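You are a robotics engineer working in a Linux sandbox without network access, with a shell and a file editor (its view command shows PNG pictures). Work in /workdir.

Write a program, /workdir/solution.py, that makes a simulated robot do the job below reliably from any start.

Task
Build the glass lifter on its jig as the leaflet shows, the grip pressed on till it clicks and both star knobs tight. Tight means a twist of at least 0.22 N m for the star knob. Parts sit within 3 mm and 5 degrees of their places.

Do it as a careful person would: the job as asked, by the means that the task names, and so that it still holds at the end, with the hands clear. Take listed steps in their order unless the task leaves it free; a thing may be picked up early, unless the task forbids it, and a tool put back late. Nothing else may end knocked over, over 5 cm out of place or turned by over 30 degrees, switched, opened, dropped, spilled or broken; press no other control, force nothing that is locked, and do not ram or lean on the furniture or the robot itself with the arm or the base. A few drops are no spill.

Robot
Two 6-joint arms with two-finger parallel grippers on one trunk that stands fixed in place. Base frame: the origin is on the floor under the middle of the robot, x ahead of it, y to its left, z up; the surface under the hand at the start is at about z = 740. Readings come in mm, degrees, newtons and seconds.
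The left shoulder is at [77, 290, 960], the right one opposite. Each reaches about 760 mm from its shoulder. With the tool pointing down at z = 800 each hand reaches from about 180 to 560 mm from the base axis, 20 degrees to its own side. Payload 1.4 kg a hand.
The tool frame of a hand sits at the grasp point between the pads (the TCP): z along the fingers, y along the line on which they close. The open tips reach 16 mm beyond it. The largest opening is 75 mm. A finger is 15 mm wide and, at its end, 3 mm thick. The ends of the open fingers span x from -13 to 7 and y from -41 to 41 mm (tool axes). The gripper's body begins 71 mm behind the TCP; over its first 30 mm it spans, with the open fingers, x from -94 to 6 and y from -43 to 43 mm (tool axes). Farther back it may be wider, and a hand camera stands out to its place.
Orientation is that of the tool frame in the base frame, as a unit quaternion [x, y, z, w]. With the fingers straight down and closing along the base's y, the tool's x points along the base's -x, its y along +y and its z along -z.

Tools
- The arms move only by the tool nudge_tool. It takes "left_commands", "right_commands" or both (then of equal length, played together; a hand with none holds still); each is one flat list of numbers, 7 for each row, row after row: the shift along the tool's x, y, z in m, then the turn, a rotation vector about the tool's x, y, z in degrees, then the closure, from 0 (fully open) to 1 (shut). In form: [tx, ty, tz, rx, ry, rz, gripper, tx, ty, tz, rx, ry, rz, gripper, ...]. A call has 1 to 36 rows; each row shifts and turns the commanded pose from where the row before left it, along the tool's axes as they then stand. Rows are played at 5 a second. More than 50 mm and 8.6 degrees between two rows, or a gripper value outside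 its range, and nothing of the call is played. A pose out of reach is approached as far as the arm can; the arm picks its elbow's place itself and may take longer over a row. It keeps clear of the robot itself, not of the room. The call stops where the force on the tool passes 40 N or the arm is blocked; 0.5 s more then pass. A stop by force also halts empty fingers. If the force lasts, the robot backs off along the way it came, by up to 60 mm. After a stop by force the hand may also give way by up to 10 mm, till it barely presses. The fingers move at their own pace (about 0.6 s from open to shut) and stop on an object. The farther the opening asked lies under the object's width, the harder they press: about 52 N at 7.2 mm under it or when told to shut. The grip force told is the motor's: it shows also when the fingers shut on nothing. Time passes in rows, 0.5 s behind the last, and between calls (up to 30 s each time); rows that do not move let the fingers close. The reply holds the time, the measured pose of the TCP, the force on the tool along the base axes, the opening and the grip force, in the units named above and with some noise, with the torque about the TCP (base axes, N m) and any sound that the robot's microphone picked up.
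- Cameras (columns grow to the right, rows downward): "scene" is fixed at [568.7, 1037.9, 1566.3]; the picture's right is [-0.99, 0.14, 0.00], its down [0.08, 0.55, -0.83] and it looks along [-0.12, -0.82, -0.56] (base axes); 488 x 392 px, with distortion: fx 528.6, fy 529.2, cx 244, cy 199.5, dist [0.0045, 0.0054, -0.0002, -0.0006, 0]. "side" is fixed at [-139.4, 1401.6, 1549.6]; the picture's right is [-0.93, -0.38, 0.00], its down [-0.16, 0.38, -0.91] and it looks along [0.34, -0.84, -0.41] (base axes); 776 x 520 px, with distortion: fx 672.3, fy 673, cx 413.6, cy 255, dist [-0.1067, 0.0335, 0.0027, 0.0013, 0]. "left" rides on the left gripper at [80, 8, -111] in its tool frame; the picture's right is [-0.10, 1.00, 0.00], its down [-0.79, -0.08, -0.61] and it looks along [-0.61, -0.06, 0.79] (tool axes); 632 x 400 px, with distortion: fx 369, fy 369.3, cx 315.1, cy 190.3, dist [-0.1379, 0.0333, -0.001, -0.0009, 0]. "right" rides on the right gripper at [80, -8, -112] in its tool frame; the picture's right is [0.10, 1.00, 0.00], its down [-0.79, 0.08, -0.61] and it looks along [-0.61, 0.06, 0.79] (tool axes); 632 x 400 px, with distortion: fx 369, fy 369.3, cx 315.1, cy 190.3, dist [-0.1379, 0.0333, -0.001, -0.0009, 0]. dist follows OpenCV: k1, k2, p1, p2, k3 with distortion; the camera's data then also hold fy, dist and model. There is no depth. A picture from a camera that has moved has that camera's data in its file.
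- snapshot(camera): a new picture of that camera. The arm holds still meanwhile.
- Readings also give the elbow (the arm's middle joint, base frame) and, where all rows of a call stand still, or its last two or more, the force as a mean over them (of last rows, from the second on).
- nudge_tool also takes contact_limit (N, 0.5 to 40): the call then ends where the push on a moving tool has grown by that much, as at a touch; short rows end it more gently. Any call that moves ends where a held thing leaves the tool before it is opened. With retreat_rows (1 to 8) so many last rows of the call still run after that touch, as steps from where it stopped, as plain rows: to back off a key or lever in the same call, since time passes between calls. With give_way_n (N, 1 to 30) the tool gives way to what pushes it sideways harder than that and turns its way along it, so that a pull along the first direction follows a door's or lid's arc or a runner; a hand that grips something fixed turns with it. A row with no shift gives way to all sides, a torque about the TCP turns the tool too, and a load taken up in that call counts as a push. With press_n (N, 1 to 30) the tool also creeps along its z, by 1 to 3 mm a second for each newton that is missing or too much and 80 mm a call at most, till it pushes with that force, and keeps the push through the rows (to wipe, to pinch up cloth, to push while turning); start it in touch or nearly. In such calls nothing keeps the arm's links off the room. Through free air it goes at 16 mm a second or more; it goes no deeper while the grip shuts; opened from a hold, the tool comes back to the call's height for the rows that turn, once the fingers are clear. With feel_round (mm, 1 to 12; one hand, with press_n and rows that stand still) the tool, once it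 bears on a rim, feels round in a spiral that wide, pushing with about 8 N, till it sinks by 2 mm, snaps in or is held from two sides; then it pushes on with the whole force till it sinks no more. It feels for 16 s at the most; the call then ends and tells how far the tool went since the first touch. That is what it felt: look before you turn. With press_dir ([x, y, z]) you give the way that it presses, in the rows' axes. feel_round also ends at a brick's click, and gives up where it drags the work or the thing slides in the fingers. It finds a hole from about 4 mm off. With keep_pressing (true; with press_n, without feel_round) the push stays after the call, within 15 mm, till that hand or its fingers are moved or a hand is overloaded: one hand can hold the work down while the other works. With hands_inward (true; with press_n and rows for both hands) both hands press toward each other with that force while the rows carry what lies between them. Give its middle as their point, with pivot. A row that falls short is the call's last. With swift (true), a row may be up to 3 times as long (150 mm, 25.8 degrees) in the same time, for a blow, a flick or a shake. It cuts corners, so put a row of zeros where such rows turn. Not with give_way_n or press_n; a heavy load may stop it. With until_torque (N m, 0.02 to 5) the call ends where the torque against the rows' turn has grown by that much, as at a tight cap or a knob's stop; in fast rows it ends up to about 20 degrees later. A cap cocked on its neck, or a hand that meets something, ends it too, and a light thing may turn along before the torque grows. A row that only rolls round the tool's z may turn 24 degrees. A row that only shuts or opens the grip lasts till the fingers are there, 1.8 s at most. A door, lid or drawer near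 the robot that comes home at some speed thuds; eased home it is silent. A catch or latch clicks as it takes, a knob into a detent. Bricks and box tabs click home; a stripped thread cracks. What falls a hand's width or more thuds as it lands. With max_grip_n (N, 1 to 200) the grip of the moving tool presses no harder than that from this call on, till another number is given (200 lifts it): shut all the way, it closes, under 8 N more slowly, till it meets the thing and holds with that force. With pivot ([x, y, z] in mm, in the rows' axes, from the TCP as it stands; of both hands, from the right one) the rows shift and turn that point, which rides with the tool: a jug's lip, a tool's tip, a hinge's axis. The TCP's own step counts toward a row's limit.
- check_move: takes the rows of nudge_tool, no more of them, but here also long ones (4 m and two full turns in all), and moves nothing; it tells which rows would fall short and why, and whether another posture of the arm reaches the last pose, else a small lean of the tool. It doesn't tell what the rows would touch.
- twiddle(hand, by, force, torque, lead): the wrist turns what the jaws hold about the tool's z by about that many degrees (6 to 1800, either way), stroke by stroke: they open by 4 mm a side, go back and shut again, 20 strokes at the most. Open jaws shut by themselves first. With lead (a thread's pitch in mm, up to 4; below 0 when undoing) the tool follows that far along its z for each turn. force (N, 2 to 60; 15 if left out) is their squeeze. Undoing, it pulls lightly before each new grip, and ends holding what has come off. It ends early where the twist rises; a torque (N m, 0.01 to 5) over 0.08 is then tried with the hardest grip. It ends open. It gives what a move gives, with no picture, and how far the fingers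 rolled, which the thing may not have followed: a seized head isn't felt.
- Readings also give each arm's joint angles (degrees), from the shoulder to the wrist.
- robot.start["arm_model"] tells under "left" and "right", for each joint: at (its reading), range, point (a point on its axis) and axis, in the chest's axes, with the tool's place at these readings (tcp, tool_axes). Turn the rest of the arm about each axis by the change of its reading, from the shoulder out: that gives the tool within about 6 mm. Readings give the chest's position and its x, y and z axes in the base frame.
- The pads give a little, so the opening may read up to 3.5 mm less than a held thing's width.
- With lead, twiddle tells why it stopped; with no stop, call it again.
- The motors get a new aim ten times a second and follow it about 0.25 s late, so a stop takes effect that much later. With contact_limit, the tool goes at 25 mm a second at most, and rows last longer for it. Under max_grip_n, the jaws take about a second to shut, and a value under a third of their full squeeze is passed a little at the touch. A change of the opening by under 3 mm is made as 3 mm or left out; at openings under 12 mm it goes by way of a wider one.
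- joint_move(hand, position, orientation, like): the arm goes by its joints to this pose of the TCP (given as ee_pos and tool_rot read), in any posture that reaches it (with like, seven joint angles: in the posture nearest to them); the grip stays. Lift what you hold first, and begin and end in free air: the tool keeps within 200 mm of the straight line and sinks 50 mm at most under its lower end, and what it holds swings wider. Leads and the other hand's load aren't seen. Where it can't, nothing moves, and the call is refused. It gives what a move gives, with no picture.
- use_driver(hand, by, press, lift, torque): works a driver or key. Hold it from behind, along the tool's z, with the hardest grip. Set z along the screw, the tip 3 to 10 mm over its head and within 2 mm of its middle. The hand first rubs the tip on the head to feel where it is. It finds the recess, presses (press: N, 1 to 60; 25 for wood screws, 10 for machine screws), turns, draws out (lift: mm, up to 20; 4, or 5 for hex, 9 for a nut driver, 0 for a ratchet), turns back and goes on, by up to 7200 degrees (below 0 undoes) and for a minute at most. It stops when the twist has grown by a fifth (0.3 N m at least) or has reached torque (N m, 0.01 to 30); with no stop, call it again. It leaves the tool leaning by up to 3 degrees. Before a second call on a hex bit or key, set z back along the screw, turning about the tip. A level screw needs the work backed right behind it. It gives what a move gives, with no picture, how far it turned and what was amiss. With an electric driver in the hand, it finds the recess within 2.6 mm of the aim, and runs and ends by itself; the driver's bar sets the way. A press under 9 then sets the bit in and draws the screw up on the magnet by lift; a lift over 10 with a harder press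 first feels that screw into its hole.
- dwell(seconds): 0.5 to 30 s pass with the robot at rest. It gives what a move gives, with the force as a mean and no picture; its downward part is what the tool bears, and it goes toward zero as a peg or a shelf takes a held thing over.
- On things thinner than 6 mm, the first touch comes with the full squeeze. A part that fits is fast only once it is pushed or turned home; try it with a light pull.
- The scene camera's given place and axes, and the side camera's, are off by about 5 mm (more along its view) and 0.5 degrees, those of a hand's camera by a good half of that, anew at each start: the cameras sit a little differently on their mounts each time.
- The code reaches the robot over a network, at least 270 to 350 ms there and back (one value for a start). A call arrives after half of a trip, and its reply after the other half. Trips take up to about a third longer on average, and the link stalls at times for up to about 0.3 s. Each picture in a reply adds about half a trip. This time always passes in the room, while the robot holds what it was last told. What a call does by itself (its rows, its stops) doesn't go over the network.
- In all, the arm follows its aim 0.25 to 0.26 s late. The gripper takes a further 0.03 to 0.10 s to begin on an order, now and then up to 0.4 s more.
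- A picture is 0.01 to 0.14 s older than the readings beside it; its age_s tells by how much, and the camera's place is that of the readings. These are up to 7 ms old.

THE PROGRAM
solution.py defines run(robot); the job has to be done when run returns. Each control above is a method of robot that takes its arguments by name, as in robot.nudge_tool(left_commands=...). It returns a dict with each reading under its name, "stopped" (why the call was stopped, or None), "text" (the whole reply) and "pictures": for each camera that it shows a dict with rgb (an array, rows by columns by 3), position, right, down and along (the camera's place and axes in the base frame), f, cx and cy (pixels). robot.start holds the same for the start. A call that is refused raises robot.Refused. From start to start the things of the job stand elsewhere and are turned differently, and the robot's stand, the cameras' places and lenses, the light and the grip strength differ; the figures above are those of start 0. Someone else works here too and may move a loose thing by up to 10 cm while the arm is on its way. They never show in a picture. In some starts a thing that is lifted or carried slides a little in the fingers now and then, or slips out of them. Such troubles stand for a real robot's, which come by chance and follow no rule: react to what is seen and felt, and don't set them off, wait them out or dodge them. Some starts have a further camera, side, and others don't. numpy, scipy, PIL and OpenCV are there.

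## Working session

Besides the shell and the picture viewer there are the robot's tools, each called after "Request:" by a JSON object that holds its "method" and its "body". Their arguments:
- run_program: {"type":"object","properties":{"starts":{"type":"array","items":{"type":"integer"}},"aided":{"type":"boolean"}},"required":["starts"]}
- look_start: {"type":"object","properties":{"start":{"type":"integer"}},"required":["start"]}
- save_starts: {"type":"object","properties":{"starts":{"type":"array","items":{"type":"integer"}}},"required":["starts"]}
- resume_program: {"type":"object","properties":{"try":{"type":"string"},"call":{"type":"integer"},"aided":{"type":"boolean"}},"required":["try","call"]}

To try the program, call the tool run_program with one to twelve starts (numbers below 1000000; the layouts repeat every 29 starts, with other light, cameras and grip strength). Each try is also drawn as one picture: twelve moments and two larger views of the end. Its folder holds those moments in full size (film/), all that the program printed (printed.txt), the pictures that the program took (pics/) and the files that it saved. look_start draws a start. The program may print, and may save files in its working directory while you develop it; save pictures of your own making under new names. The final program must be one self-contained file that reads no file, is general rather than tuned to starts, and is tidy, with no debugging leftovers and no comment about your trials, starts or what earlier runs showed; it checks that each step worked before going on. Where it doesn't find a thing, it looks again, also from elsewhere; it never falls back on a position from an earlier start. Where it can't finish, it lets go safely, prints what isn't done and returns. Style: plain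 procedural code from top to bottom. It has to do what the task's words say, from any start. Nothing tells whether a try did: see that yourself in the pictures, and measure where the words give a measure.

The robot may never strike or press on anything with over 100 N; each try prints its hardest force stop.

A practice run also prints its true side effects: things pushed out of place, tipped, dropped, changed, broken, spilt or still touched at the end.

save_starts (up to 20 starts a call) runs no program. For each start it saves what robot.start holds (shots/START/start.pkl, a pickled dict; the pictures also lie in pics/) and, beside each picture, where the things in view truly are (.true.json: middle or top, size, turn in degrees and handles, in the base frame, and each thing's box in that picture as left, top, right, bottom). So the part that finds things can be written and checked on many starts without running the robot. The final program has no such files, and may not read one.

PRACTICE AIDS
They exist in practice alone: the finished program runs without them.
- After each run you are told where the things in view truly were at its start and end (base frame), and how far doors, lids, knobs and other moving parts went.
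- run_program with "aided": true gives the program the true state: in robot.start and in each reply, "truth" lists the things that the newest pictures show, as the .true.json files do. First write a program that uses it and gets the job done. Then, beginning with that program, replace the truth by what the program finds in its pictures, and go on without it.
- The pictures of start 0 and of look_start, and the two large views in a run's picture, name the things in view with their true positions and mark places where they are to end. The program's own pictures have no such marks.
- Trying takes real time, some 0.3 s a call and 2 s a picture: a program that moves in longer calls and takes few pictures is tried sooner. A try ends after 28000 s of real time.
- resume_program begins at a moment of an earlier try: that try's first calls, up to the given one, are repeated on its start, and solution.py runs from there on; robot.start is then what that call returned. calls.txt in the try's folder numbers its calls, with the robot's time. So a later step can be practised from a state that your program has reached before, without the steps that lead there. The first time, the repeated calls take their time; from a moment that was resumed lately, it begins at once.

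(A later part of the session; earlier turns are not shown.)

```bash
cd /workdir; cat src/40_vision.py src/50_find.py
```

```text
# ------------------------------------------------------------------ fitting shapes to pictures

def project(p, X):
    """Pixels of points that are given in the camera's frame."""
    z = np.maximum(X[..., 2], 1e-3)
    x, y = X[..., 0] / z, X[..., 1] / z
    k1, k2, p1, p2, k3 = p['dist']
    r2 = np.minimum(x * x + y * y, 2.5)
    k = 1 + r2 * (k1 + r2 * (k2 + r2 * k3))
    return np.stack([p['f'] * (x * k + 2 * p1 * x * y + p2 * (r2 + 2 * x * x)) + p['cx'],
                     p['fy'] * (y * k + p1 * (r2 + 2 * y * y) + 2 * p2 * x * y) + p['cy']], -1)


def sample(image, u):
    u = np.clip(u, -9, 9999).astype(np.float32)
    return cv2.remap(image, u[..., 0], u[..., 1], cv2.INTER_LINEAR, borderMode=cv2.BORDER_REPLICATE)


def camera_pose(p):
    return true_chain(p['hand'], p['link'])[2] @ ARM[p['hand']]['mount']


def cover(p, T, pieces, grow):
    """The pixels that convex pieces hide; T is their pose in the camera's frame."""
    mask = np.zeros(p['image'].shape[:2], np.uint8)
    for corners in pieces:
        if len(corners) < 12:
            corners = np.vstack([corners, *[(corners + np.roll(corners, k, 0)) / 2 for k in range(1, 5)]])
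        X = apply(T, corners)
        X = X[X[:, 2] > 10]
        if len(X) > 2 and (np.hypot(X[:, 0], X[:, 1]) / X[:, 2]).min() < 1.5:
            cv2.fillConvexPoly(mask, cv2.convexHull(np.clip(project(p, X), -3000, 3000).round().astype(np.int32)), 1)
    return cv2.dilate(mask, cv2.getStructuringElement(cv2.MORPH_ELLIPSE, (2 * grow + 1, 2 * grow + 1)))


def mask_hand(p):
    p['mask'] = cover(p, inv(ARM[p['hand']]['mount']), hand_pieces(p['hand'], p['width']), 3)


def develop(h, raw):
    """Prepares a hand camera's picture: colours balanced on the blue table, the gripper masked."""
    arm = ARM[h]
    image = cv2.GaussianBlur(raw['rgb'].astype(np.float32), (0, 0), 0.6)
    p = {key: raw[key] for key in ('f', 'fy', 'cx', 'cy', 'dist')}
    p.update(hand=h, link=arm['link'], width=arm['width'], image=image)
    mask_hand(p)
    free = image[p['mask'] == 0] + 6
    blue = free[(free[:, 2] > 1.12 * free[:, 0]) & (free[:, 2] > free[:, 1]) & (free[:, 2] > 60)]
    if len(blue) > 4000 or (len(blue) > 200 and 'table' not in arm):
        arm['table'] = np.median(blue, 0)
    table = arm.get('table', TABLE_COLOUR)
    p['image'] = (image * TABLE_COLOUR / table).astype(np.float32)
    return p


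def snapshot(h):
    return develop(h, STATE['robot'].snapshot(camera=h)['pictures'][h])


def in_view(p, X, u, mask):
    rows, columns = mask.shape
    ok = (X[..., 2] > 20) & (np.hypot(X[..., 0], X[..., 1]) < 1.35 * X[..., 2])
    ok &= (u[..., 0] > 3) & (u[..., 0] < columns - 4) & (u[..., 1] > 3) & (u[..., 1] < rows - 4)
    ok[ok] = mask[u[ok][:, 1].round().astype(int), u[ok][:, 0].round().astype(int)] == 0
    return ok


def edges_in_picture(p, T, shape, mask, blockers=()):
    """The edges that show, their places in the camera's frame, their pixels and their outward normals."""
    E = outline(shape, inv(T)[:3, 3])
    X = apply(T, E[:, POINT])
    u = project(p, X)
    ok = in_view(p, X, u, mask)
    for pose, other in blockers:
        ok[ok] = ~crossings(other, apply(inv(pose), X[ok]), inv(pose)[:3, 3])[0]
    E, X, u = E[ok], X[ok], u[ok]
    along, out = (project(p, X + 0.05 * E[:, columns] @ T[:3, :3].T) - u for columns in (ALONG, OUT))
    n = unit(np.c_[along[:, 1], -along[:, 0]])
    return E, X, u, n * np.where((n * out).sum(1) < 0, -1, 1)[:, None], ok.mean() if len(ok) else 0.0


def contrast(kind, outer, inner, ground):
    """The step in colour across edges. A grey part is told from its ground by hue, so that shadows do not count."""
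    step, kind = outer - inner, kind[:, None]
    warmth = (ground[..., 0] - ground[..., 2]) / (ground.mean(2) + 10)
    strength = np.where((kind == GREY) & (warmth > 0.2), step @ GREY_ON_WOOD, (step * TINT[kind]).sum(2))
    unknown = (kind == ANY) | ((kind == GREY) & (warmth > -0.13) & (warmth <= 0.2))
    return np.where(unknown, np.sqrt((step ** 2).mean(2)), strength)


def response(p, u, n, kind, offsets):
    """Edge strength at half-pixel offsets along the normals."""
    s = np.r_[offsets[0] - np.arange(4, 0, -1) / 2, offsets, offsets[-1] + np.arange(1, 5) / 2]
    at, side = u[:, None] + s[None, :, None] * n[:, None], 1.2 * np.c_[-n[:, 1], n[:, 0]][:, None]
    profile = sum(sample(p['image'], at + k * side) for k in (-1, 0, 1)) / 3
    tinted = (profile * TINT[kind][:, None]).sum(2)
    line = 0.75 * (tinted[:, 8:] + tinted[:, :-8]) - 1.5 * tinted[:, 4:-4] - 0.45 * np.abs(tinted[:, 8:] - tinted[:, :-8])
    strength = contrast(kind, profile[:, 6:-2], profile[:, 2:-6], profile[:, -2:].mean(1, keepdims=True))
    strength = np.where((kind == LINE)[:, None], line, strength)
    return strength / (0.04 * profile.mean((1, 2)) + 4)[:, None]


def peaks(strength, offsets):
    """The three strongest edges along each normal: offsets and strengths."""
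    middle = strength[:, 1:-1]
    tops = np.where((middle >= strength[:, :-2]) & (middle > strength[:, 2:]) & (middle > 0.45), middle, 0)
    k, i = np.argsort(-tops, 1)[:, :3], np.arange(len(strength))[:, None]
    a, b, c = (strength[i, k + d] for d in range(3))
    return offsets[k + 1] + 0.5 * np.clip(0.5 * (a - c) / np.minimum(a - 2 * b + c, -1e-6), -1, 1), tops[i, k]


def fit(p, expected, shape, sigma, T=None, reaches=(8, 4, 2.5), mask=None, blockers=()):
    """Fits a shape's pose in the camera's frame. sigma: how far it may be from the expected pose, in its own axes."""
    mask = p['mask'] if mask is None else mask
    prior = np.diag(1 / np.square(np.array(sigma, float))) if np.ndim(sigma) == 1 else sigma
    T = expected if T is None else T
    for reach in reaches:
        E, X, u, n, share = edges_in_picture(p, T, shape, mask, blockers)
        if len(E) < 8:
            return dict(T=T, score=0.0, count=0, share=share)
        offsets = np.arange(-reach, reach + 0.1, 0.5)
        strength = response(p, u, n, E[:, KIND].astype(int), offsets)
        strength[sample(mask, u[:, None] + offsets[None, :, None] * n[:, None]) > 0] = 0
        found, power = peaks(strength, offsets)
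        G = np.stack([((project(p, X + 0.01 * axis) - u) * n).sum(1) / 0.01 for axis in T[:3, :3].T], 1)
        J = np.c_[G, np.radians(np.cross(E[:, POINT], G))]
        worth = power / (power + 1.5) * np.sqrt(power / (power.max(1, keepdims=True) + 1e-9))
        d, off_prior, i = np.zeros(6), untwist(inv(expected) @ T), np.arange(len(E))
        for soft in np.geomspace(0.6 * reach, max(0.5, 0.15 * reach), 6):
            w = worth / (1 + ((found - (J @ d)[:, None]) / soft) ** 2 / 2) ** 2
            k = w.argmax(1)
            weighted = J * (w[i, k] * E[:, WEIGHT] / (0.5 + 0.3 * soft) ** 2)[:, None]
            H, pull = weighted.T @ J, weighted.T @ found[i, k]
            d = np.linalg.solve(H + prior, pull - prior @ off_prior)
        T = T @ twist(d)
    good = (np.abs(found[i, k] - J @ d) < np.maximum(1.0, 0.5 * p['f'] / X[:, 2])) & (power[i, k] > 0.7)
    return dict(T=T, H=H, pull=pull - H @ d, edges=E, good=good, count=int(good.sum()), share=share,
                score=float(good @ E[:, WEIGHT] / E[:, WEIGHT].sum()))


def slide(p, T, shape, radius, step=2.0, mask=None, blockers=()):
    """The best shift of a shape across the picture, within a radius in pixels, and how well it matches there."""
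    mask = p['mask'] if mask is None else mask
    E, X, u, n, _ = edges_in_picture(p, T, shape, 0 * mask, blockers)
    if len(E) < 8:
        return T, 0.0
    span = np.arange(-radius, radius + 0.1, step)
    shifts = np.stack(np.meshgrid(span, span), -1).reshape(-1, 2)
    image = cv2.GaussianBlur(p['image'], (0, 0), 0.6 * step)
    at, across, kind = u[:, None] + shifts, n[:, None] * (0.5 + 0.6 * step), E[:, KIND].astype(int)
    A, B, C = (sample(image, at + k * across) for k in (1, -1, 0))
    a, b, c = ((v * TINT[kind][:, None]).sum(2) for v in (A, B, C))
    line = 2 * (a + b - 2 * c) - np.abs(a - b)
    strength = np.where((kind == LINE)[:, None], line, contrast(kind, A, B, A)).clip(0)
    match = E[:, WEIGHT] @ np.where(sample(mask, at) > 0, 0.1, strength / (strength + 20)) / E[:, WEIGHT].sum()
    best = shifts[match.argmax()] / p['f'] * X[:, 2].mean()
    return shift([*best, 0]) @ T, match.max()


def spin(p, T, shape, angles, mask=None, blockers=()):
    """The pose, among turns about the shape's own axis, whose edges show most strongly."""
    mask = p['mask'] if mask is None else mask
    poses, matches = [T @ frame(rz(a)) for a in angles], []
    for pose in poses:
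        E, _, u, n, _ = edges_in_picture(p, pose, shape, mask, blockers)
        power = response(p, u, n, E[:, KIND].astype(int), np.arange(-1, 1.1, 0.5)).max(1).clip(0) if len(E) else 0
        matches.append((E[:, WEIGHT] * (power / (power + 2) - 0.3)).sum())
    return poses[int(np.argmax(matches))]


# ------------------------------------------------------------------ calibration

TABLE_COLOUR = np.array([110.0, 130.0, 160.0])
ARM_MEAN = np.r_[0, -0.8, -0.5, np.zeros(9)]
ARM_SPREAD = np.array([1.5, 1.0, 1.2, 2.0, 2.0, 3.0, 2.0, 3.0, 1.0, 0.25, 0.3, 0.01])


def fit_mount(h, pictures):
    """Finds how a camera sits on its gripper, from the outline of the fingers."""
    arm = ARM[h]
    stated = inv(arm['stated mount'])
    prior = adjoint(stated).T @ np.diag(1 / np.square([3, 3, 3, 0.3, 0.3, 0.3])) @ adjoint(stated)
    views = [(p, finger_edges(h, p['width']), 0 * p['mask']) for p in pictures]
    starts = [fit(p, stated, shape, prior, slide(p, stated, shape, 26, 2, blank)[0], (12, 8, 5, 3), blank)
              for p, shape, blank in views]
    T = max(starts, key=lambda m: m['count'])['T']
    for reach in (5, 3, 2.5):
        fits = [fit(p, T, shape, [1e-3] * 6, None, (reach,), blank) for p, shape, blank in views]
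        fits = [m for m in fits if m['count']]
        pull = sum(m['pull'] for m in fits) - prior @ untwist(inv(stated) @ T)
        T = T @ twist(np.linalg.solve(sum(m['H'] for m in fits) + prior, pull))
    arm['mount'] = inv(T)
    log(h, 'mount', untwist(stated @ arm['mount']), np.array([m['score'] for m in fits]))  #D
    for p in pictures:
        mask_hand(p)


def calibrate():
    """Fits the errors of the arms' joints and bases, and the jig's place, to all sightings of the jig."""
    n = len(ARM_SPREAD)
    lift = np.zeros(2 * n + 3)
    lift[[8, n + 8]] = 4.0
    prior = np.linalg.inv(np.diag(np.r_[ARM_SPREAD, ARM_SPREAD, 100, 100, 30] ** 2) + np.outer(lift, lift))
    for _ in range(3):
        jig = STATE['jig']
        A, b = prior.copy(), -prior @ np.r_[ARM['left']['errors'] - ARM_MEAN, ARM['right']['errors'] - ARM_MEAN, 0, 0, 0]
        for h, link, seen, spread in STATE['sightings']:
            places, axes, T = true_chain(h, link)
            placed = T @ ARM[h]['mount'] @ seen
            half_turn = frame(rz(180 * (placed[:3, 0] @ jig[:3, 0] < 0)))
            placed = placed @ half_turn
            miss = np.r_[jig[:3, 3] - placed[:3, 3], rotvec(jig[:3, :3] @ placed[:3, :3].T)]
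            joints, about_jig = levers(places, axes, jig[:3, 3]), shift(-jig[:3, 3])
            J, k = np.zeros((6, 2 * n + 3)), n * HANDS.index(h)
            J[:, k:k + n] = np.c_[joints, adjoint(about_jig @ shift(shoulder(h)))]
            J[[0, 1, 5], [-3, -2, -1]] = -1
            turn = adjoint(frame(jig[:3, :3]) @ half_turn)
            W = np.linalg.inv(turn @ spread @ turn.T + 0.08 ** 2 * joints @ joints.T + np.diag([0.04] * 3 + [4e-4] * 3))
            W /= 1 + miss @ W @ miss / 30
            A += J.T @ W @ J
            b += J.T @ W @ miss
        d = np.linalg.solve(A, b)
        ARM['left']['errors'] = ARM['left']['errors'] + d[:n]
        ARM['right']['errors'] = ARM['right']['errors'] + d[n:2 * n]
        STATE['jig'] = frame(rz(yaw_of(jig) + d[-1]), jig[:3, 3] + [d[-3], d[-2], 0])


def record_sighting(p, m):
    """Keeps a good fit of the jig for the calibration."""
    if m['score'] > 0.7 and m['count'] > 80:
        STATE['sightings'].append((p['hand'], p['link'], m['T'], 4 * np.linalg.inv(m['H'] + 1e-4 * np.eye(6))))
        return True
    return False


# ------------------------------------------------------------------ finding the parts

CELL = 2.0
CORNER = np.array([130.0, -780.0])
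GRID = CORNER + CELL * np.stack(np.meshgrid(np.arange(390), np.arange(690), indexing='ij'), -1)
HUES = dict(table=(0, 0), grey=(0.37, 0.16), wood=(0.92, 0.54), yellow=(1.44, 1.05), red=(1.68, 0.33))
# colour, height of the face that shows it, width of the clear margin around the part, turns to try
LOOKS = dict(jig=('warm', 0, 20, range(0, 180, 6)), body=('warm', 15, 14, range(0, 180, 6)),
             pad=('grey', 5, 12, [0]), spring=('grey', 7, 10, [0]), grip=('dark', 8, 10, range(0, 180, 10)),
             knob=('red', 14, 10, [0]))
TURNS = dict(pad=np.arange(0, 360, 4), knob=np.arange(-24, 25, 4))
COUNT = dict(pad=2, spring=2, body=1, grip=1, knob=2)


def colours(p):
    """How much each pixel looks like each material, from 0 to 1."""
    if 'colours' not in p:
        light = np.log((cv2.GaussianBlur(p['image'], (0, 0), 0.9) + 6) / TABLE_COLOUR).astype(np.float32)
        u, v = light[..., 0] - light[..., 2], light[..., 1] - light[..., 2]
        nearest = np.argmin([(u - a) ** 2 + 2 * (v - b) ** 2 for a, b in HUES.values()], 0)
        maps = {name: (nearest == k).astype(np.float32) for k, name in enumerate(HUES)}
        maps['grey'] = np.clip((u - 0.08) / 0.16, 0, 1) * (nearest < 2)
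        maps['dark'] = maps['grey'] * np.clip(1 - 3 * light.mean(2), 0, 1)
        maps['warm'] = maps['wood'] + maps['yellow']
        maps['white'] = ((nearest == 1) & (light.mean(2) > 0)).astype(np.float32)
        p['colours'] = maps
    return p['colours']


def from_above(p, places, height, images, mask=None, farthest=620.0):
    """Lays images onto level places at a height. Gives them, and which places the picture shows."""
    X = apply(inv(camera_pose(p)), np.dstack([places, np.full(places.shape[:2], height)]))
    u = project(p, X)
    seen = in_view(p, X, u, p['mask'] if mask is None else mask) & (np.linalg.norm(X, axis=2) < farthest)
    return [sample(image, u) for image in images], seen.astype(np.float32)


def footprint(kind, T, size, corner):
    """The cells that a part covers."""
    cells = np.zeros(size, np.uint8)
    for corners in SHAPE[kind]['corners']:
        hull = cv2.convexHull(((apply(T, corners)[:, 1::-1] - corner[::-1]) / CELL * 16).round().astype(np.int32))
        cv2.fillConvexPoly(cells, hull, 1, shift=4)
    return cells


def grown(cells, mm):
    n = 2 * int(round(mm / CELL)) + 1
    return cv2.dilate(cells, cv2.getStructuringElement(cv2.MORPH_ELLIPSE, (n, n)))


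def candidates(p, kind, floor, near=None, radius=0.0, most=4):
    """Places where the colours suggest a part, best first."""
    colour, height, margin, turns = LOOKS[kind]
    half = int((max(np.linalg.norm(c[:, :2], axis=1).max() for c in SHAPE[kind]['corners']) + margin + 6) / CELL)
    stride = 3 if half > 60 else 1
    half -= half % stride
    places = GRID[::stride, ::stride]
    if near is not None:
        span = np.arange(-(radius + half * CELL), radius + half * CELL, stride * CELL)
        places = near[:2] + np.dstack(np.meshgrid(span, span, indexing='ij'))
    (own, table), seen = from_above(p, places, floor + height, [colours(p)[colour], colours(p)['table']])
    matches = []
    for turn in turns:
        inside = footprint(kind, frame(rz(turn)), (2 * half + 1,) * 2, -half * CELL * np.ones(2))
        around = grown(inside, margin + 4) - grown(inside, 4)
        terms = (2 * own - 1, inside[::stride, ::stride]), (0.5 * table - 1.5 * own, around[::stride, ::stride])
        matches.append(sum(cv2.filter2D(a * seen, -1, k / np.float32(k.sum()), borderType=0) for a, k in terms))
    best, match, found = np.argmax(matches, 0), np.max(matches, 0), []
    if near is not None:
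        match[np.linalg.norm(places - near[:2], axis=2) > radius] = 0
    while len(found) < most and match.max() > 0.4:
        cell = np.unravel_index(match.argmax(), match.shape)
        found.append((frame(rz(turns[best[cell]]), [*places[cell], floor]), match[cell]))
        match[np.linalg.norm(places - places[cell], axis=2) < CELL * half] = 0
    return found


def match_part(p, kind, T, level=(1.5, 0.7), search=8.0, turns=(), mask=None, blockers=()):
    """Fits a part that rests near a pose. level: how well its height and lean are known. Adds the world pose."""
    camera, shape = camera_pose(p), SHAPE[kind]
    expected = inv(camera) @ T
    sigma = [2 * search, 2 * search, level[0], level[1], level[1], 0.01 if kind == 'spring' else 15]
    radius = np.clip(search * p['f'] / max(expected[2, 3], 80), 4, 60)
    swings = (-5, -2.5, 0, 2.5, 5) if kind in ('body', 'grip') and search > 5 else (0,)
    start = max((slide(p, expected @ frame(rz(a)), shape, radius, max(1.0, radius / 12), mask, blockers)
                 for a in swings), key=lambda tried: tried[1])[0]
    ray = start[:3, 3]
    start[:3, 3] = ray * (expected[:3, 2] @ expected[:3, 3]) / (expected[:3, 2] @ ray)
    m = fit(p, expected, shape, sigma, start, (9, 5, 3) if kind in ('jig', 'body') else (5, 3), mask, blockers)
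    if len(turns):
        start = spin(p, m['T'], shape, turns, mask, blockers)
        m = fit(p, start, shape, sigma, None, (3,), mask, blockers)
    m = fit(p, frame(expected[:3, :3] @ rz(yaw_of(inv(expected) @ m['T'])), expected[:3, 3]), shape, sigma, m['T'],
            (2.5,), mask, blockers)
    return dict(m, kind=kind, pose=camera @ m['T'])


def find(p, kind, near=None, radius=0.0, floor=TABLE):
    """The parts of a kind that a picture shows, best first."""
    found = [dict(match_part(p, kind, T, turns=TURNS.get(kind, ())), colour=colour)
             for T, colour in candidates(p, kind, floor, near, radius)]
    return sorted(found, key=lambda m: -m['score'])


def find_jig(pictures):
    """Finds the jig in the pictures and calibrates the arms on it. Gives whether both hands have seen it well."""
    STATE['sightings'], firsts = [], []
    for p in pictures:
        tries = [match_part(p, 'jig', T, (20, 4), 20) for rise in (0, 20, -20)
                 for T, _ in candidates(p, 'jig', JIG_TOP + rise, most=1)]
        m = max(tries, key=lambda tried: tried['score'], default=None)
        if m and m['share'] > 0.45 and m['score'] + m['share'] > 1.35 and record_sighting(p, m):
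            firsts.append(m)
        m and log('jig', p['hand'], m['pose'][:3, 3], m['score'], m['count'], m['share'])  #D
    if not firsts:
        return False
    pose = max(firsts, key=lambda m: m['count'])['pose']
    STATE['jig'] = frame(rz(yaw_of(pose) % 180), [*pose[:2, 3], JIG_TOP])
    for level, search in (((8, 2), 20), ((3, 1), 6)):
        calibrate()
        STATE['sightings'] = []
        for p in pictures:
            record_sighting(p, match_part(p, 'jig', STATE['jig'], level, search))
    calibrate()
    return all(sum(sighting[0] == h for sighting in STATE['sightings']) > 1 for h in HANDS)


def evidence(m):
    """How surely a match is the part: above 0.3 is good."""
    return max(0.0, m['score'] - 0.45) / 0.45 * m['colour'] * min(1.0, m['share'] + 0.1)


def take_stock(pictures, kind):
    """The loose parts of a kind that the pictures agree on, surest first."""
    groups = []
    for m in sorted((m for p in pictures for m in find(p, kind)), key=evidence, reverse=True):
        group = next((g for g in groups if apart(g[0]['pose'], m['pose']) < 18), None)
        if group is not None:
            group.append(m)
        elif evidence(m) > 0.3:
            groups.append([m])
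    groups.sort(key=lambda g: -sum(map(evidence, g)))
    log('stock', kind, [(g[0]['pose'][:2, 3].round(), round(sum(map(evidence, g)), 1)) for g in groups])  #D
    return [dict(kind=kind, pose=agreed_pose(g)) for g in groups]


def agreed_pose(matches):
    """The level pose that most of the matches share."""
    period = SYMMETRY[matches[0]['kind']] or 360
    weights = np.array([evidence(m) * (m['count'] / m['T'][2, 3]) for m in matches])
    yaws = np.array([yaw_of(m['pose']) for m in matches])
    agree = np.abs(wrap(yaws[:, None] - yaws, period)) < 6
    place = weights @ np.array([m['pose'][:3, 3] for m in matches]) / weights.sum()
    return frame(rz(yaws[(agree @ weights + 0.01 * weights).argmax()]), place)


def map_room(pictures):
    """Maps the bare table, and how high whatever else stands on it may be. The leaflet leans back from its foot."""
    bare, shown, white = (np.zeros(GRID.shape[:2], np.float32) for _ in range(3))
    for p in pictures:
        (table, paper), seen = from_above(p, GRID, TABLE, [colours(p)['table'], colours(p)['white']], farthest=750)
        bare, shown, white = bare + seen * table, shown + seen, white + seen * paper
    bare = cv2.morphologyEx((bare > 0.5).astype(np.uint8), cv2.MORPH_OPEN, np.ones((3, 3), np.uint8))
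    for thing in [*STATE['things'], dict(kind='jig', pose=STATE['jig'])]:
        bare |= grown(footprint(thing['kind'], thing['pose'], bare.shape, CORNER), 22)
    blocked = ((1 - bare) * (shown > 0) * (GRID[..., 0] > STATE['jig'][0, 3] + 40)).astype(np.uint8)
    blocked = cv2.morphologyEx(blocked, cv2.MORPH_OPEN, np.ones((25, 25), np.uint8))
    paper = cv2.morphologyEx(blocked * (white > 0.4 * shown), cv2.MORPH_CLOSE, np.ones((41, 41), np.uint8))
    depth = np.cumsum(blocked, 0) * CELL
    leans = (paper * (depth < 40)).sum(0) > 10
    STATE['bare'] = bare
    heights = blocked * np.where(leans, np.minimum(10 + 1.45 * depth, 275), 275)
    STATE['room'] = TABLE + grown(heights.astype(np.float32), 10)
```

```bash
cd /workdir; cat src/60_plan.py src/70_look.py
```

```text
# ------------------------------------------------------------------ planning

ROUND = range(0, 360, 15)
# pinch: height of the pinched faces' middle; tips: lowest height of the finger tips; turns of the hand on the
# part; offsets along it; squeeze in N; slant: the pitch of the hand that costs one point
GRASP = dict(pad=dict(pinch=17, tips=9, width=12.0, turns=(0, 90, 180, 270), offsets=(0,), squeeze=200, slant=22),
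             spring=dict(pinch=7.5, tips=2.5, width=24.9, turns=ROUND, offsets=(0,), squeeze=20, slant=22),
             body=dict(pinch=39.6, tips=26, width=21.7, turns=(0, 180), offsets=(0, -20, 20), squeeze=200, slant=15),
             grip=dict(pinch=7.5, tips=2.5, width=29.0, turns=(0, 180), offsets=(0, -18, 18, -36), squeeze=30, slant=15),
             knob=dict(pinch=12.6, tips=4, width=41.0, turns=ROUND, offsets=(0,), squeeze=200, slant=15))
DEPTH = dict(pad=36, spring=11, body=22, grip=11, knob=14)
WEIGHT_OF = dict(pad=0.6, spring=0.0, body=2.0, grip=0.2, knob=0.2)
TOP = dict(pad=STUD_TOP, spring=SPRING_TOP, body=SHOULDER_TOP, grip=GRIP_TOP, knob=KNOB_TOP)
# the edge by which a part is drawn over the table: half its straight length, radius, height; height of the tips
HOOK = dict(pad=(0, 8.5, 22, 10), spring=(0, 12.5, 12.5, 4), body=(35, 11, 48, 36), grip=(35, 14.5, 13, 4),
            knob=(0, 20.5, 17, 5))
PITCHES = (0, 8, 16, 23, 29, 35, 40, -10, -20, -30)
GAP = 16.0
SHELF = 140.0


def hand_points(h, width):
    """Points on the outside of the gripper, its camera and the wrist, in the tool frame."""
    z = np.array([16, 11, 6, 0, -7, -14, -24, -36, -51, -68])
    back, thick = np.interp(-z, [-16, 14, 51, 68], [-9, -28, -53, -80]), np.interp(-z, [-16, 14, 51], [2, 6.5, 23])
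    fingers = [(x, f * (width / 2 + y), level) for level, b, t in zip(z, back, thick)
               for x in (7.5, b / 2 + 3.75, b) for y in (0, t) for f in (1, -1)]
    wide = max(43, width / 2 + 23)
    body = itertools.product(np.linspace(-94, 7, 5), np.linspace(-wide, wide, 5), (-69, -101))
    camera = itertools.product((35, 64, 96), 8 * SIDE[h] + np.array([-18, 0, 18]), (-94, -130))
    wrist = [circle(45, level, -44, 8) for level in (-140, -190, -240)]
    return np.vstack([fingers, list(body), list(camera), *wrist])


def load_points(kind):
    return np.vstack([corners[::max(1, len(corners) // 40)] for corners in SHAPE[kind]['corners']])


def map_at(cells, X):
    index = np.clip(((X[:, :2] - CORNER) / CELL).round().astype(int), 0, np.array(cells.shape) - 1)
    return cells[index[:, 0], index[:, 1]]


def clearance(X, ignore=(), most=25.0):
    """The least distance of points from the room, the jig and the parts."""
    least = min(most, (X[:, 2] - map_at(STATE['room'], X)).min())
    for thing in [*STATE['things'], dict(kind='jig', pose=STATE['jig'])]:
        if any(thing is other for other in ignore):
            continue
        shape, Y = SHAPE[thing['kind']], apply(inv(thing['pose']), X)
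        for corners, planes in zip(shape['corners'], shape['planes']):
            near = Y[((Y > corners.min(0) - least) & (Y < corners.max(0) + least)).all(1)]
            if len(near):
                least = min(least, (near @ planes[:, :3].T + planes[:, 3]).max(1).min())
        if least < 0:
            break
    return least


def grasp_pose(kind, turn, pitch, offset):
    """The tool's pose on a part."""
    g = GRASP[kind]
    depth = (g['pinch'] - g['tips'] - 8 * abs(np.sin(np.radians(pitch)))) / np.cos(np.radians(pitch))
    return frame(rz(turn)) @ pointing([offset, 0, g['pinch']], 0, pitch) @ shift([1, 0, depth - 16])


def off_shelf(h, q):
    """How far the hand stays in front of the robot's own shelf."""
    corners = [(96, -20, -130), (96, 20, -130), (96, -20, -94), (96, 20, -94), (-94, -45, -70), (-94, 45, -70),
               (7, -60, -70), (7, 60, -70)]
    return apply(forward(h, q), corners)[:, 0].min() - SHELF


def strain(h, poses):
    """The cost of the worst of some tool poses: high near the joints' limits, infinite out of reach."""
    worst = 0.0
    for T in poses:
        q = joints_for(h, T)
        if q is None or off_shelf(h, q) < 0:
            return np.inf
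        margin = np.minimum(q - LOW, HIGH - q) / [20, 20, 25, 8, 30, 20]
        worst = max(worst, 1.5 * (np.clip(1 - margin, 0, 1) ** 2).sum() + (q[5] / 170) ** 2 + (q[0] / 70) ** 2)
    return worst


def pose_cost(h, T, hover, width, ignore):
    """The cost of working at a tool pose that is reached from a hover pose."""
    cost = strain(h, (T, hover))
    if cost < np.inf:
        points = hand_points(h, width)
        free = clearance(np.vstack([apply(between(T, hover, s), points) for s in (0, 0.2, 0.5, 1)]), ignore)
        aside = clearance(apply(shift([0, 0, 7]) @ T, points), ignore)
        cost += np.inf if free < 1 else max(0, 9 - aside) / 3
    return cost


def backed_off(T, mm):
    return T @ shift([0, 0, -mm])


def raised(T, mm):
    return shift([0, 0, mm]) @ T


def hold_costs(h, thing, pose, taking):
    """The cost of each way to hold a part at a pose, by turn, pitch and offset."""
    kind = thing['kind']
    g = GRASP[kind]
    costs = np.zeros((len(g['turns']), len(PITCHES), len(g['offsets'])))
    for index in np.ndindex(costs.shape):
        T = pose @ grasp_pose(kind, g['turns'][index[0]], PITCHES[index[1]], g['offsets'][index[2]])
        costs[index] = pose_cost(h, T, backed_off(T, 55) if taking else raised(T, 55), g['width'] + GAP, [thing])
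    return costs


def best_move(thing, goal, exact, taking=None):
    """The cheapest way to move a part to a goal in one go: cost, hand and grasp. exact: the goal is on the jig."""
    kind, best = thing['kind'], (np.inf, None, None)
    g = GRASP[kind]
    for h in HANDS:
        take = hold_costs(h, thing, thing['pose'], True) if taking is None else taking[h]
        if take.min() == np.inf:
            continue
        put = hold_costs(h, thing, goal, False)
        awkward = (np.array(PITCHES)[:, None] / (g['slant'] if exact else 30)) ** 2 + (np.array(g['offsets']) / 25) ** 2
        costs = take + awkward + (put if kind == 'pad' else put.min(0))
        turn, pitch, offset = np.unravel_index(costs.argmin(), costs.shape)
        if costs.min() < best[0]:
            best = costs.min(), h, grasp_pose(kind, g['turns'][turn], PITCHES[pitch], g['offsets'][offset])
    return best


def elbow_room(thing):
    """For each cell, how far the bare table around it is free of all but this part."""
    free = STATE['bare'] * (STATE['room'] <= TABLE)
    for other in [*STATE['things'], dict(kind='jig', pose=STATE['jig'])]:
        if other is not thing:
            free = free * (1 - footprint(other['kind'], other['pose'], free.shape, CORNER))
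    return cv2.distanceTransform(np.pad(free.astype(np.uint8), 1), cv2.DIST_L2, 5)[1:-1, 1:-1] * CELL


def free_spots(thing, goal):
    """Places on the bare table where a part can be set down on its way to a goal, the handiest first."""
    size = np.linalg.norm(load_points(thing['kind'])[:, :2], axis=1).max()
    width = elbow_room(thing)
    reach = [[np.linalg.norm(GRID - shoulder(h)[:2], axis=2) if np.linalg.norm(T[:2, 3] - shoulder(h)[:2]) < 680 else 9e3
              + 0 * width for h in HANDS] for T in (thing['pose'], goal)]
    cost = sum((np.abs(np.array(pair) - 390).min(0) / 90) ** 2 for pair in reach)
    cost = cost + np.linalg.norm(GRID - goal[:2, 3], axis=2) / 400 + np.clip(size + 50 - width, 0, None) / 20
    cost[(width < size + 14) | (GRID[..., 0] < 250)] = np.inf
    spots = []
    while len(spots) < 4 and cost.min() < np.inf:
        spots.append(GRID[np.unravel_index(cost.argmin(), cost.shape)])
        cost[np.linalg.norm(GRID - spots[-1], axis=2) < 70] = np.inf
    return spots


def plan_move(thing, goal):
    """Plans a part's way to the jig: cost, hand, grasp, and a pose on the table if it has to be regripped there."""
    taking = {h: hold_costs(h, thing, thing['pose'], True) for h in HANDS}
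    best = (*best_move(thing, goal, True, taking), None)
    if best[0] > 4.5 and min(costs.min() for costs in taking.values()) < np.inf:
        turns = dict(pad=(0, 90, 180, 270), grip=(0, 45, 90, 135), body=(0,)).get(thing['kind'], (0,))
        for spot, turn in itertools.product(free_spots(thing, goal), turns):
            stop = frame(goal[:3, :3] @ rz(turn), [*spot, TABLE])
            cost, h, grasp = best_move(thing, stop, False, taking)
            if cost + 2 < best[0]:
                start, thing['pose'] = thing['pose'], stop
                cost += 2 + best_move(thing, goal, True)[0]
                thing['pose'] = start
                best = min(best, (cost, h, grasp, stop), key=lambda plan: plan[0])
    return best


def rake_pose(thing, R, pull):
    """Where shut fingers, turned as R, go down behind a part to draw it along."""
    T = thing['pose']
    half, radius, height, tips = HOOK[thing['kind']]
    slant = abs(T[:3, 0] @ pull) * (half > 0)
    depth = min((radius + 12 * slant) / np.sqrt(1.001 - slant ** 2), half + radius)
    corners = np.array([[-9, 0, 16], [7, 0, 16]]) @ R.T
    lowest = corners[:, 2].min()
    rise = max(0.0, (height - tips - corners[:, 2].mean() + lowest) / -R[2, 2])
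    touch = R @ [-1 - 0.3 * rise, 0, 16 - rise]
    return frame(R, T[:3, 3] - (depth + 12) * pull - touch * [1, 1, 0] + (tips - lowest) * UP)


def plan_rake(thing):
    """Plans how to draw a part nearer over the table: cost, hand, turn of the tool, way and length of the pull."""
    kind, pose, best = thing['kind'], thing['pose'], (np.inf, None, None, None, None)
    free, lengths, points = elbow_room(thing), np.arange(0, 161, 10.0), apply(pose, load_points(kind))
    for h, lean, roll, aside, swerve in itertools.product(HANDS, (20, 30, 38, 45, 51, 56, 61), range(-105, 106, 15),
                                                          (-20, 0, 20), (0, -12, 12)):
        out = (pose[:3, 3] - shoulder(h)) * [1, 1, 0]
        R = rz(np.degrees(np.arctan2(out[1], out[0])) + aside) @ ry(-lean) @ rz(roll) @ FLIP
        pull = rz(swerve) @ unit(R[:, 1] * [1, 1, 0]) * -np.sign(R[:, 1] @ out)
        slant = np.degrees(np.arcsin(abs(pose[:3, 0] @ pull))) * (HOOK[kind][0] > 0)
        start = rake_pose(thing, R, pull)
        if 38 < slant < 78 or strain(h, [start]) == np.inf:
            continue
        gaps = np.array([map_at(free, points + length * pull).min() for length in lengths])
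        distances = np.linalg.norm(out + lengths[:, None] * pull, axis=1)
        worth = np.where(np.minimum.accumulate(gaps) >= min(gaps[0], 12), distances[0] - distances.clip(470), 0)
        worth = worth / 12 - lengths / 100 - np.clip(24 - gaps, 0, None) / 8
        length = lengths[worth.argmax()]
        cost = (lean / 40) ** 2 + (swerve / 10) ** 2 + (min(slant, 30) / 18) ** 2 - worth.max()
        if length and cost < best[0]:
            cost += max(pose_cost(h, T, raised(T, 35), 0, [thing])
                        for T in (shift(s * pull) @ start for s in np.linspace(0, length + 8, 4)))
            best = min(best, (cost, h, R, pull, length), key=lambda plan: plan[0])
    return best


def route(h, goal, width):
    """A joint path to a tool pose that keeps the hand and its load clear, and as low as that allows."""
    arm = ARM[h]
    start, end = arm['q'], joints_for(h, goal, 4)
    if end is None:
        raise Failed('a pose is out of reach')
    points, ignore = np.vstack([hand_points(h, width), hand_points(h, arm['width'])]), []
    if arm['held']:
        points, ignore = np.vstack([points, apply(arm['in hand'], load_points(arm['held']['kind']))]), [arm['held']]
    tried = []
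    for lift, tuck in itertools.product((0, 4, 8, 14, 22, 32), (0, 1)):
        up = np.array([0, -lift * (1 + tuck), lift * tuck * 1.2, lift * (1 - 0.2 * tuck), 0, 0])
        stops = [start, *(np.clip(q + up, np.minimum(LOW, q), np.maximum(HIGH, q)) for q in (start, end)), end]
        legs = [np.linspace(a, b, 2 + int(np.abs(b - a).max() / 3))[1:] for a, b in zip(stops, stops[1:])]
        path = np.vstack(legs)
        free = [min(clearance(apply(true_chain(h, q)[2], points), ignore), off_shelf(h, q) + 16) for q in (start, *path)]
        tried.append((min(free) - min(16, free[0], free[-1]), path))
        if tried[-1][0] > -1.5:
            break
    spare, path = max(tried, key=lambda option: option[0])
    log(h, 'route', len(tried), spare)  #D
    if spare < -12:
        raise Failed('there is no clear way for the %s hand' % h)
    return path


# ------------------------------------------------------------------ looking around

PARK = {h: pointing([240, 490 * SIDE[h], 950], 40 * SIDE[h]) for h in HANDS}
# place of the tool, its yaw and its pitch
SURVEY = dict(left=[((360, 270, 960), 85, 0), ((370, 430, 955), -90, 0), ((400, 260, 980), 5, 10),
                    ((370, 150, 955), -90, 0), ((400, 90, 950), -25, 12), ((380, 200, 950), -50, 0)],
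              right=[((340, -380, 960), -85, 0), ((360, -510, 955), 72, 0), ((400, -360, 980), -10, 10),
                     ((370, -230, 955), 90, 0), ((400, -170, 950), 25, 12), ((380, -280, 950), 50, 0)])


def travel(h, goal, width=None):
    """Takes a hand to a pose by a clear way; the other hand makes room first."""
    arm = ARM[h]
    if goal is not PARK[h]:
        park(OTHER[h])
    arm['parked'] = goal is PARK[h]
    width = arm['asked'] if width is None else width
    return follow(h, route(h, goal, width), 16 if arm['held'] else 28, width)


def park(h):
    if not ARM[h]['parked']:
        travel(h, PARK[h])


def first_look():
    """Looks over the table with both hands, high above everything on it."""
    pictures = [develop(h, STATE['robot'].start['pictures'][h]) for h in HANDS]
    for h in HANDS:
        follow(h, [joints_for(h, PARK[h], 8)], 28)
    for h in HANDS:
        for view in SURVEY[h]:
            follow(h, [joints_for(h, pointing(*view), 8)], 28, OPEN if view is SURVEY[h][-1] else 0.0)
            pictures.append(snapshot(h))
        follow(h, [joints_for(h, PARK[h], 8)], 28, 0.0)
        fit_mount(h, [p for p in pictures if p['hand'] == h])
        ARM[h].update(parked=True, lens=pictures[-2])
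    return pictures


def shown_from(p, camera, places):
    X = apply(inv(camera), places)
    return in_view(p, X, project(p, X), p['mask']) * np.clip((640 - np.linalg.norm(X, axis=1)) / 240, 0, 1)


def look_around(places, wanted, views):
    """Yields pictures, each from where a hand's camera shows most of the wanted places not shown before."""
    places, options = np.c_[places, np.full(len(places), TABLE)], []
    for h, bearing, reach, turn, pitch in itertools.product(HANDS, range(-60, 61, 15), (260, 340, 420),
                                                            range(-105, 106, 35), (0, 15)):
        T = pointing(shoulder(h) + rz(bearing) @ [reach, 0, -35], bearing + turn, pitch)
        if strain(h, [T]) < 3 and abs(T[1, 3]) < 560 and clearance(apply(T, hand_points(h, 0))) > 20:
            options.append((h, T, shown_from(ARM[h]['lens'], T @ ARM[h]['mount'], places)))
    for _ in range(views):
        h, T, shown = options.pop(int(np.argmax([option[2] @ wanted for option in options])))
        wanted = wanted * (1 - 0.85 * shown)
        travel(h, T, 0.0)
        yield snapshot(h)


def is_known(m, but=None):
    return any(t is not but and t['kind'] == m['kind'] and apart(t['pose'], m['pose']) < 18 for t in STATE['things'])


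def on_jig(T):
    x, y, _ = np.abs(apply(inv(STATE['jig']), T[:3, 3]))
    return x < 195 and y < 60


def spot(p, thing, near, radius):
    """The best match of a loose part in a picture, on the table or on the jig, or None."""
    found = [m for floor in (TABLE, JIG_TOP) for m in find(p, thing['kind'], near, radius, floor)
             if on_jig(m['pose']) == (floor == JIG_TOP) and evidence(m) > 0.3 and not is_known(m, thing)]
    return max(found, key=evidence, default=None)


def search(thing, likely):
    """Finds a part that is not where it was, looking first around some likely places."""
    places = GRID[5::10, 5::10].reshape(-1, 2)
    off = np.linalg.norm(places[:, None] - np.array(likely)[None, :, :2], axis=2).min(1)
    inside = (STATE['room'][5::10, 5::10].ravel() <= TABLE) & (places[:, 0] < 800) & (np.abs(places[:, 1] + 100) < 620)
    for p in look_around(places, inside * (0.004 + np.exp(-(off / 110) ** 4)), 12):
        m = spot(p, thing, None, 0.0)
        show('search', p, m)  #D
        if m is not None:
            thing['pose'] = m['pose']
            return
    raise Failed('a %s cannot be found' % thing['kind'])


def survey():
    """Finds the jig and the parts, calibrates the arms and maps the room."""
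    pictures = first_look()
    if not find_jig(pictures):
        raise Failed('the jig cannot be found')
    missing = []
    for kind, count in COUNT.items():
        found = take_stock(pictures, kind)[:count]
        STATE['things'] += found
        missing += [dict(kind=kind)] * (count - len(found))
    map_room(pictures)
    unseen = GRID[(STATE['bare'] == 0) & (GRID[..., 0] > STATE['jig'][0, 3] - 180)][::200]
    for thing in map(dict, missing):
        search(thing, unseen)
        STATE['things'].append(thing)
```

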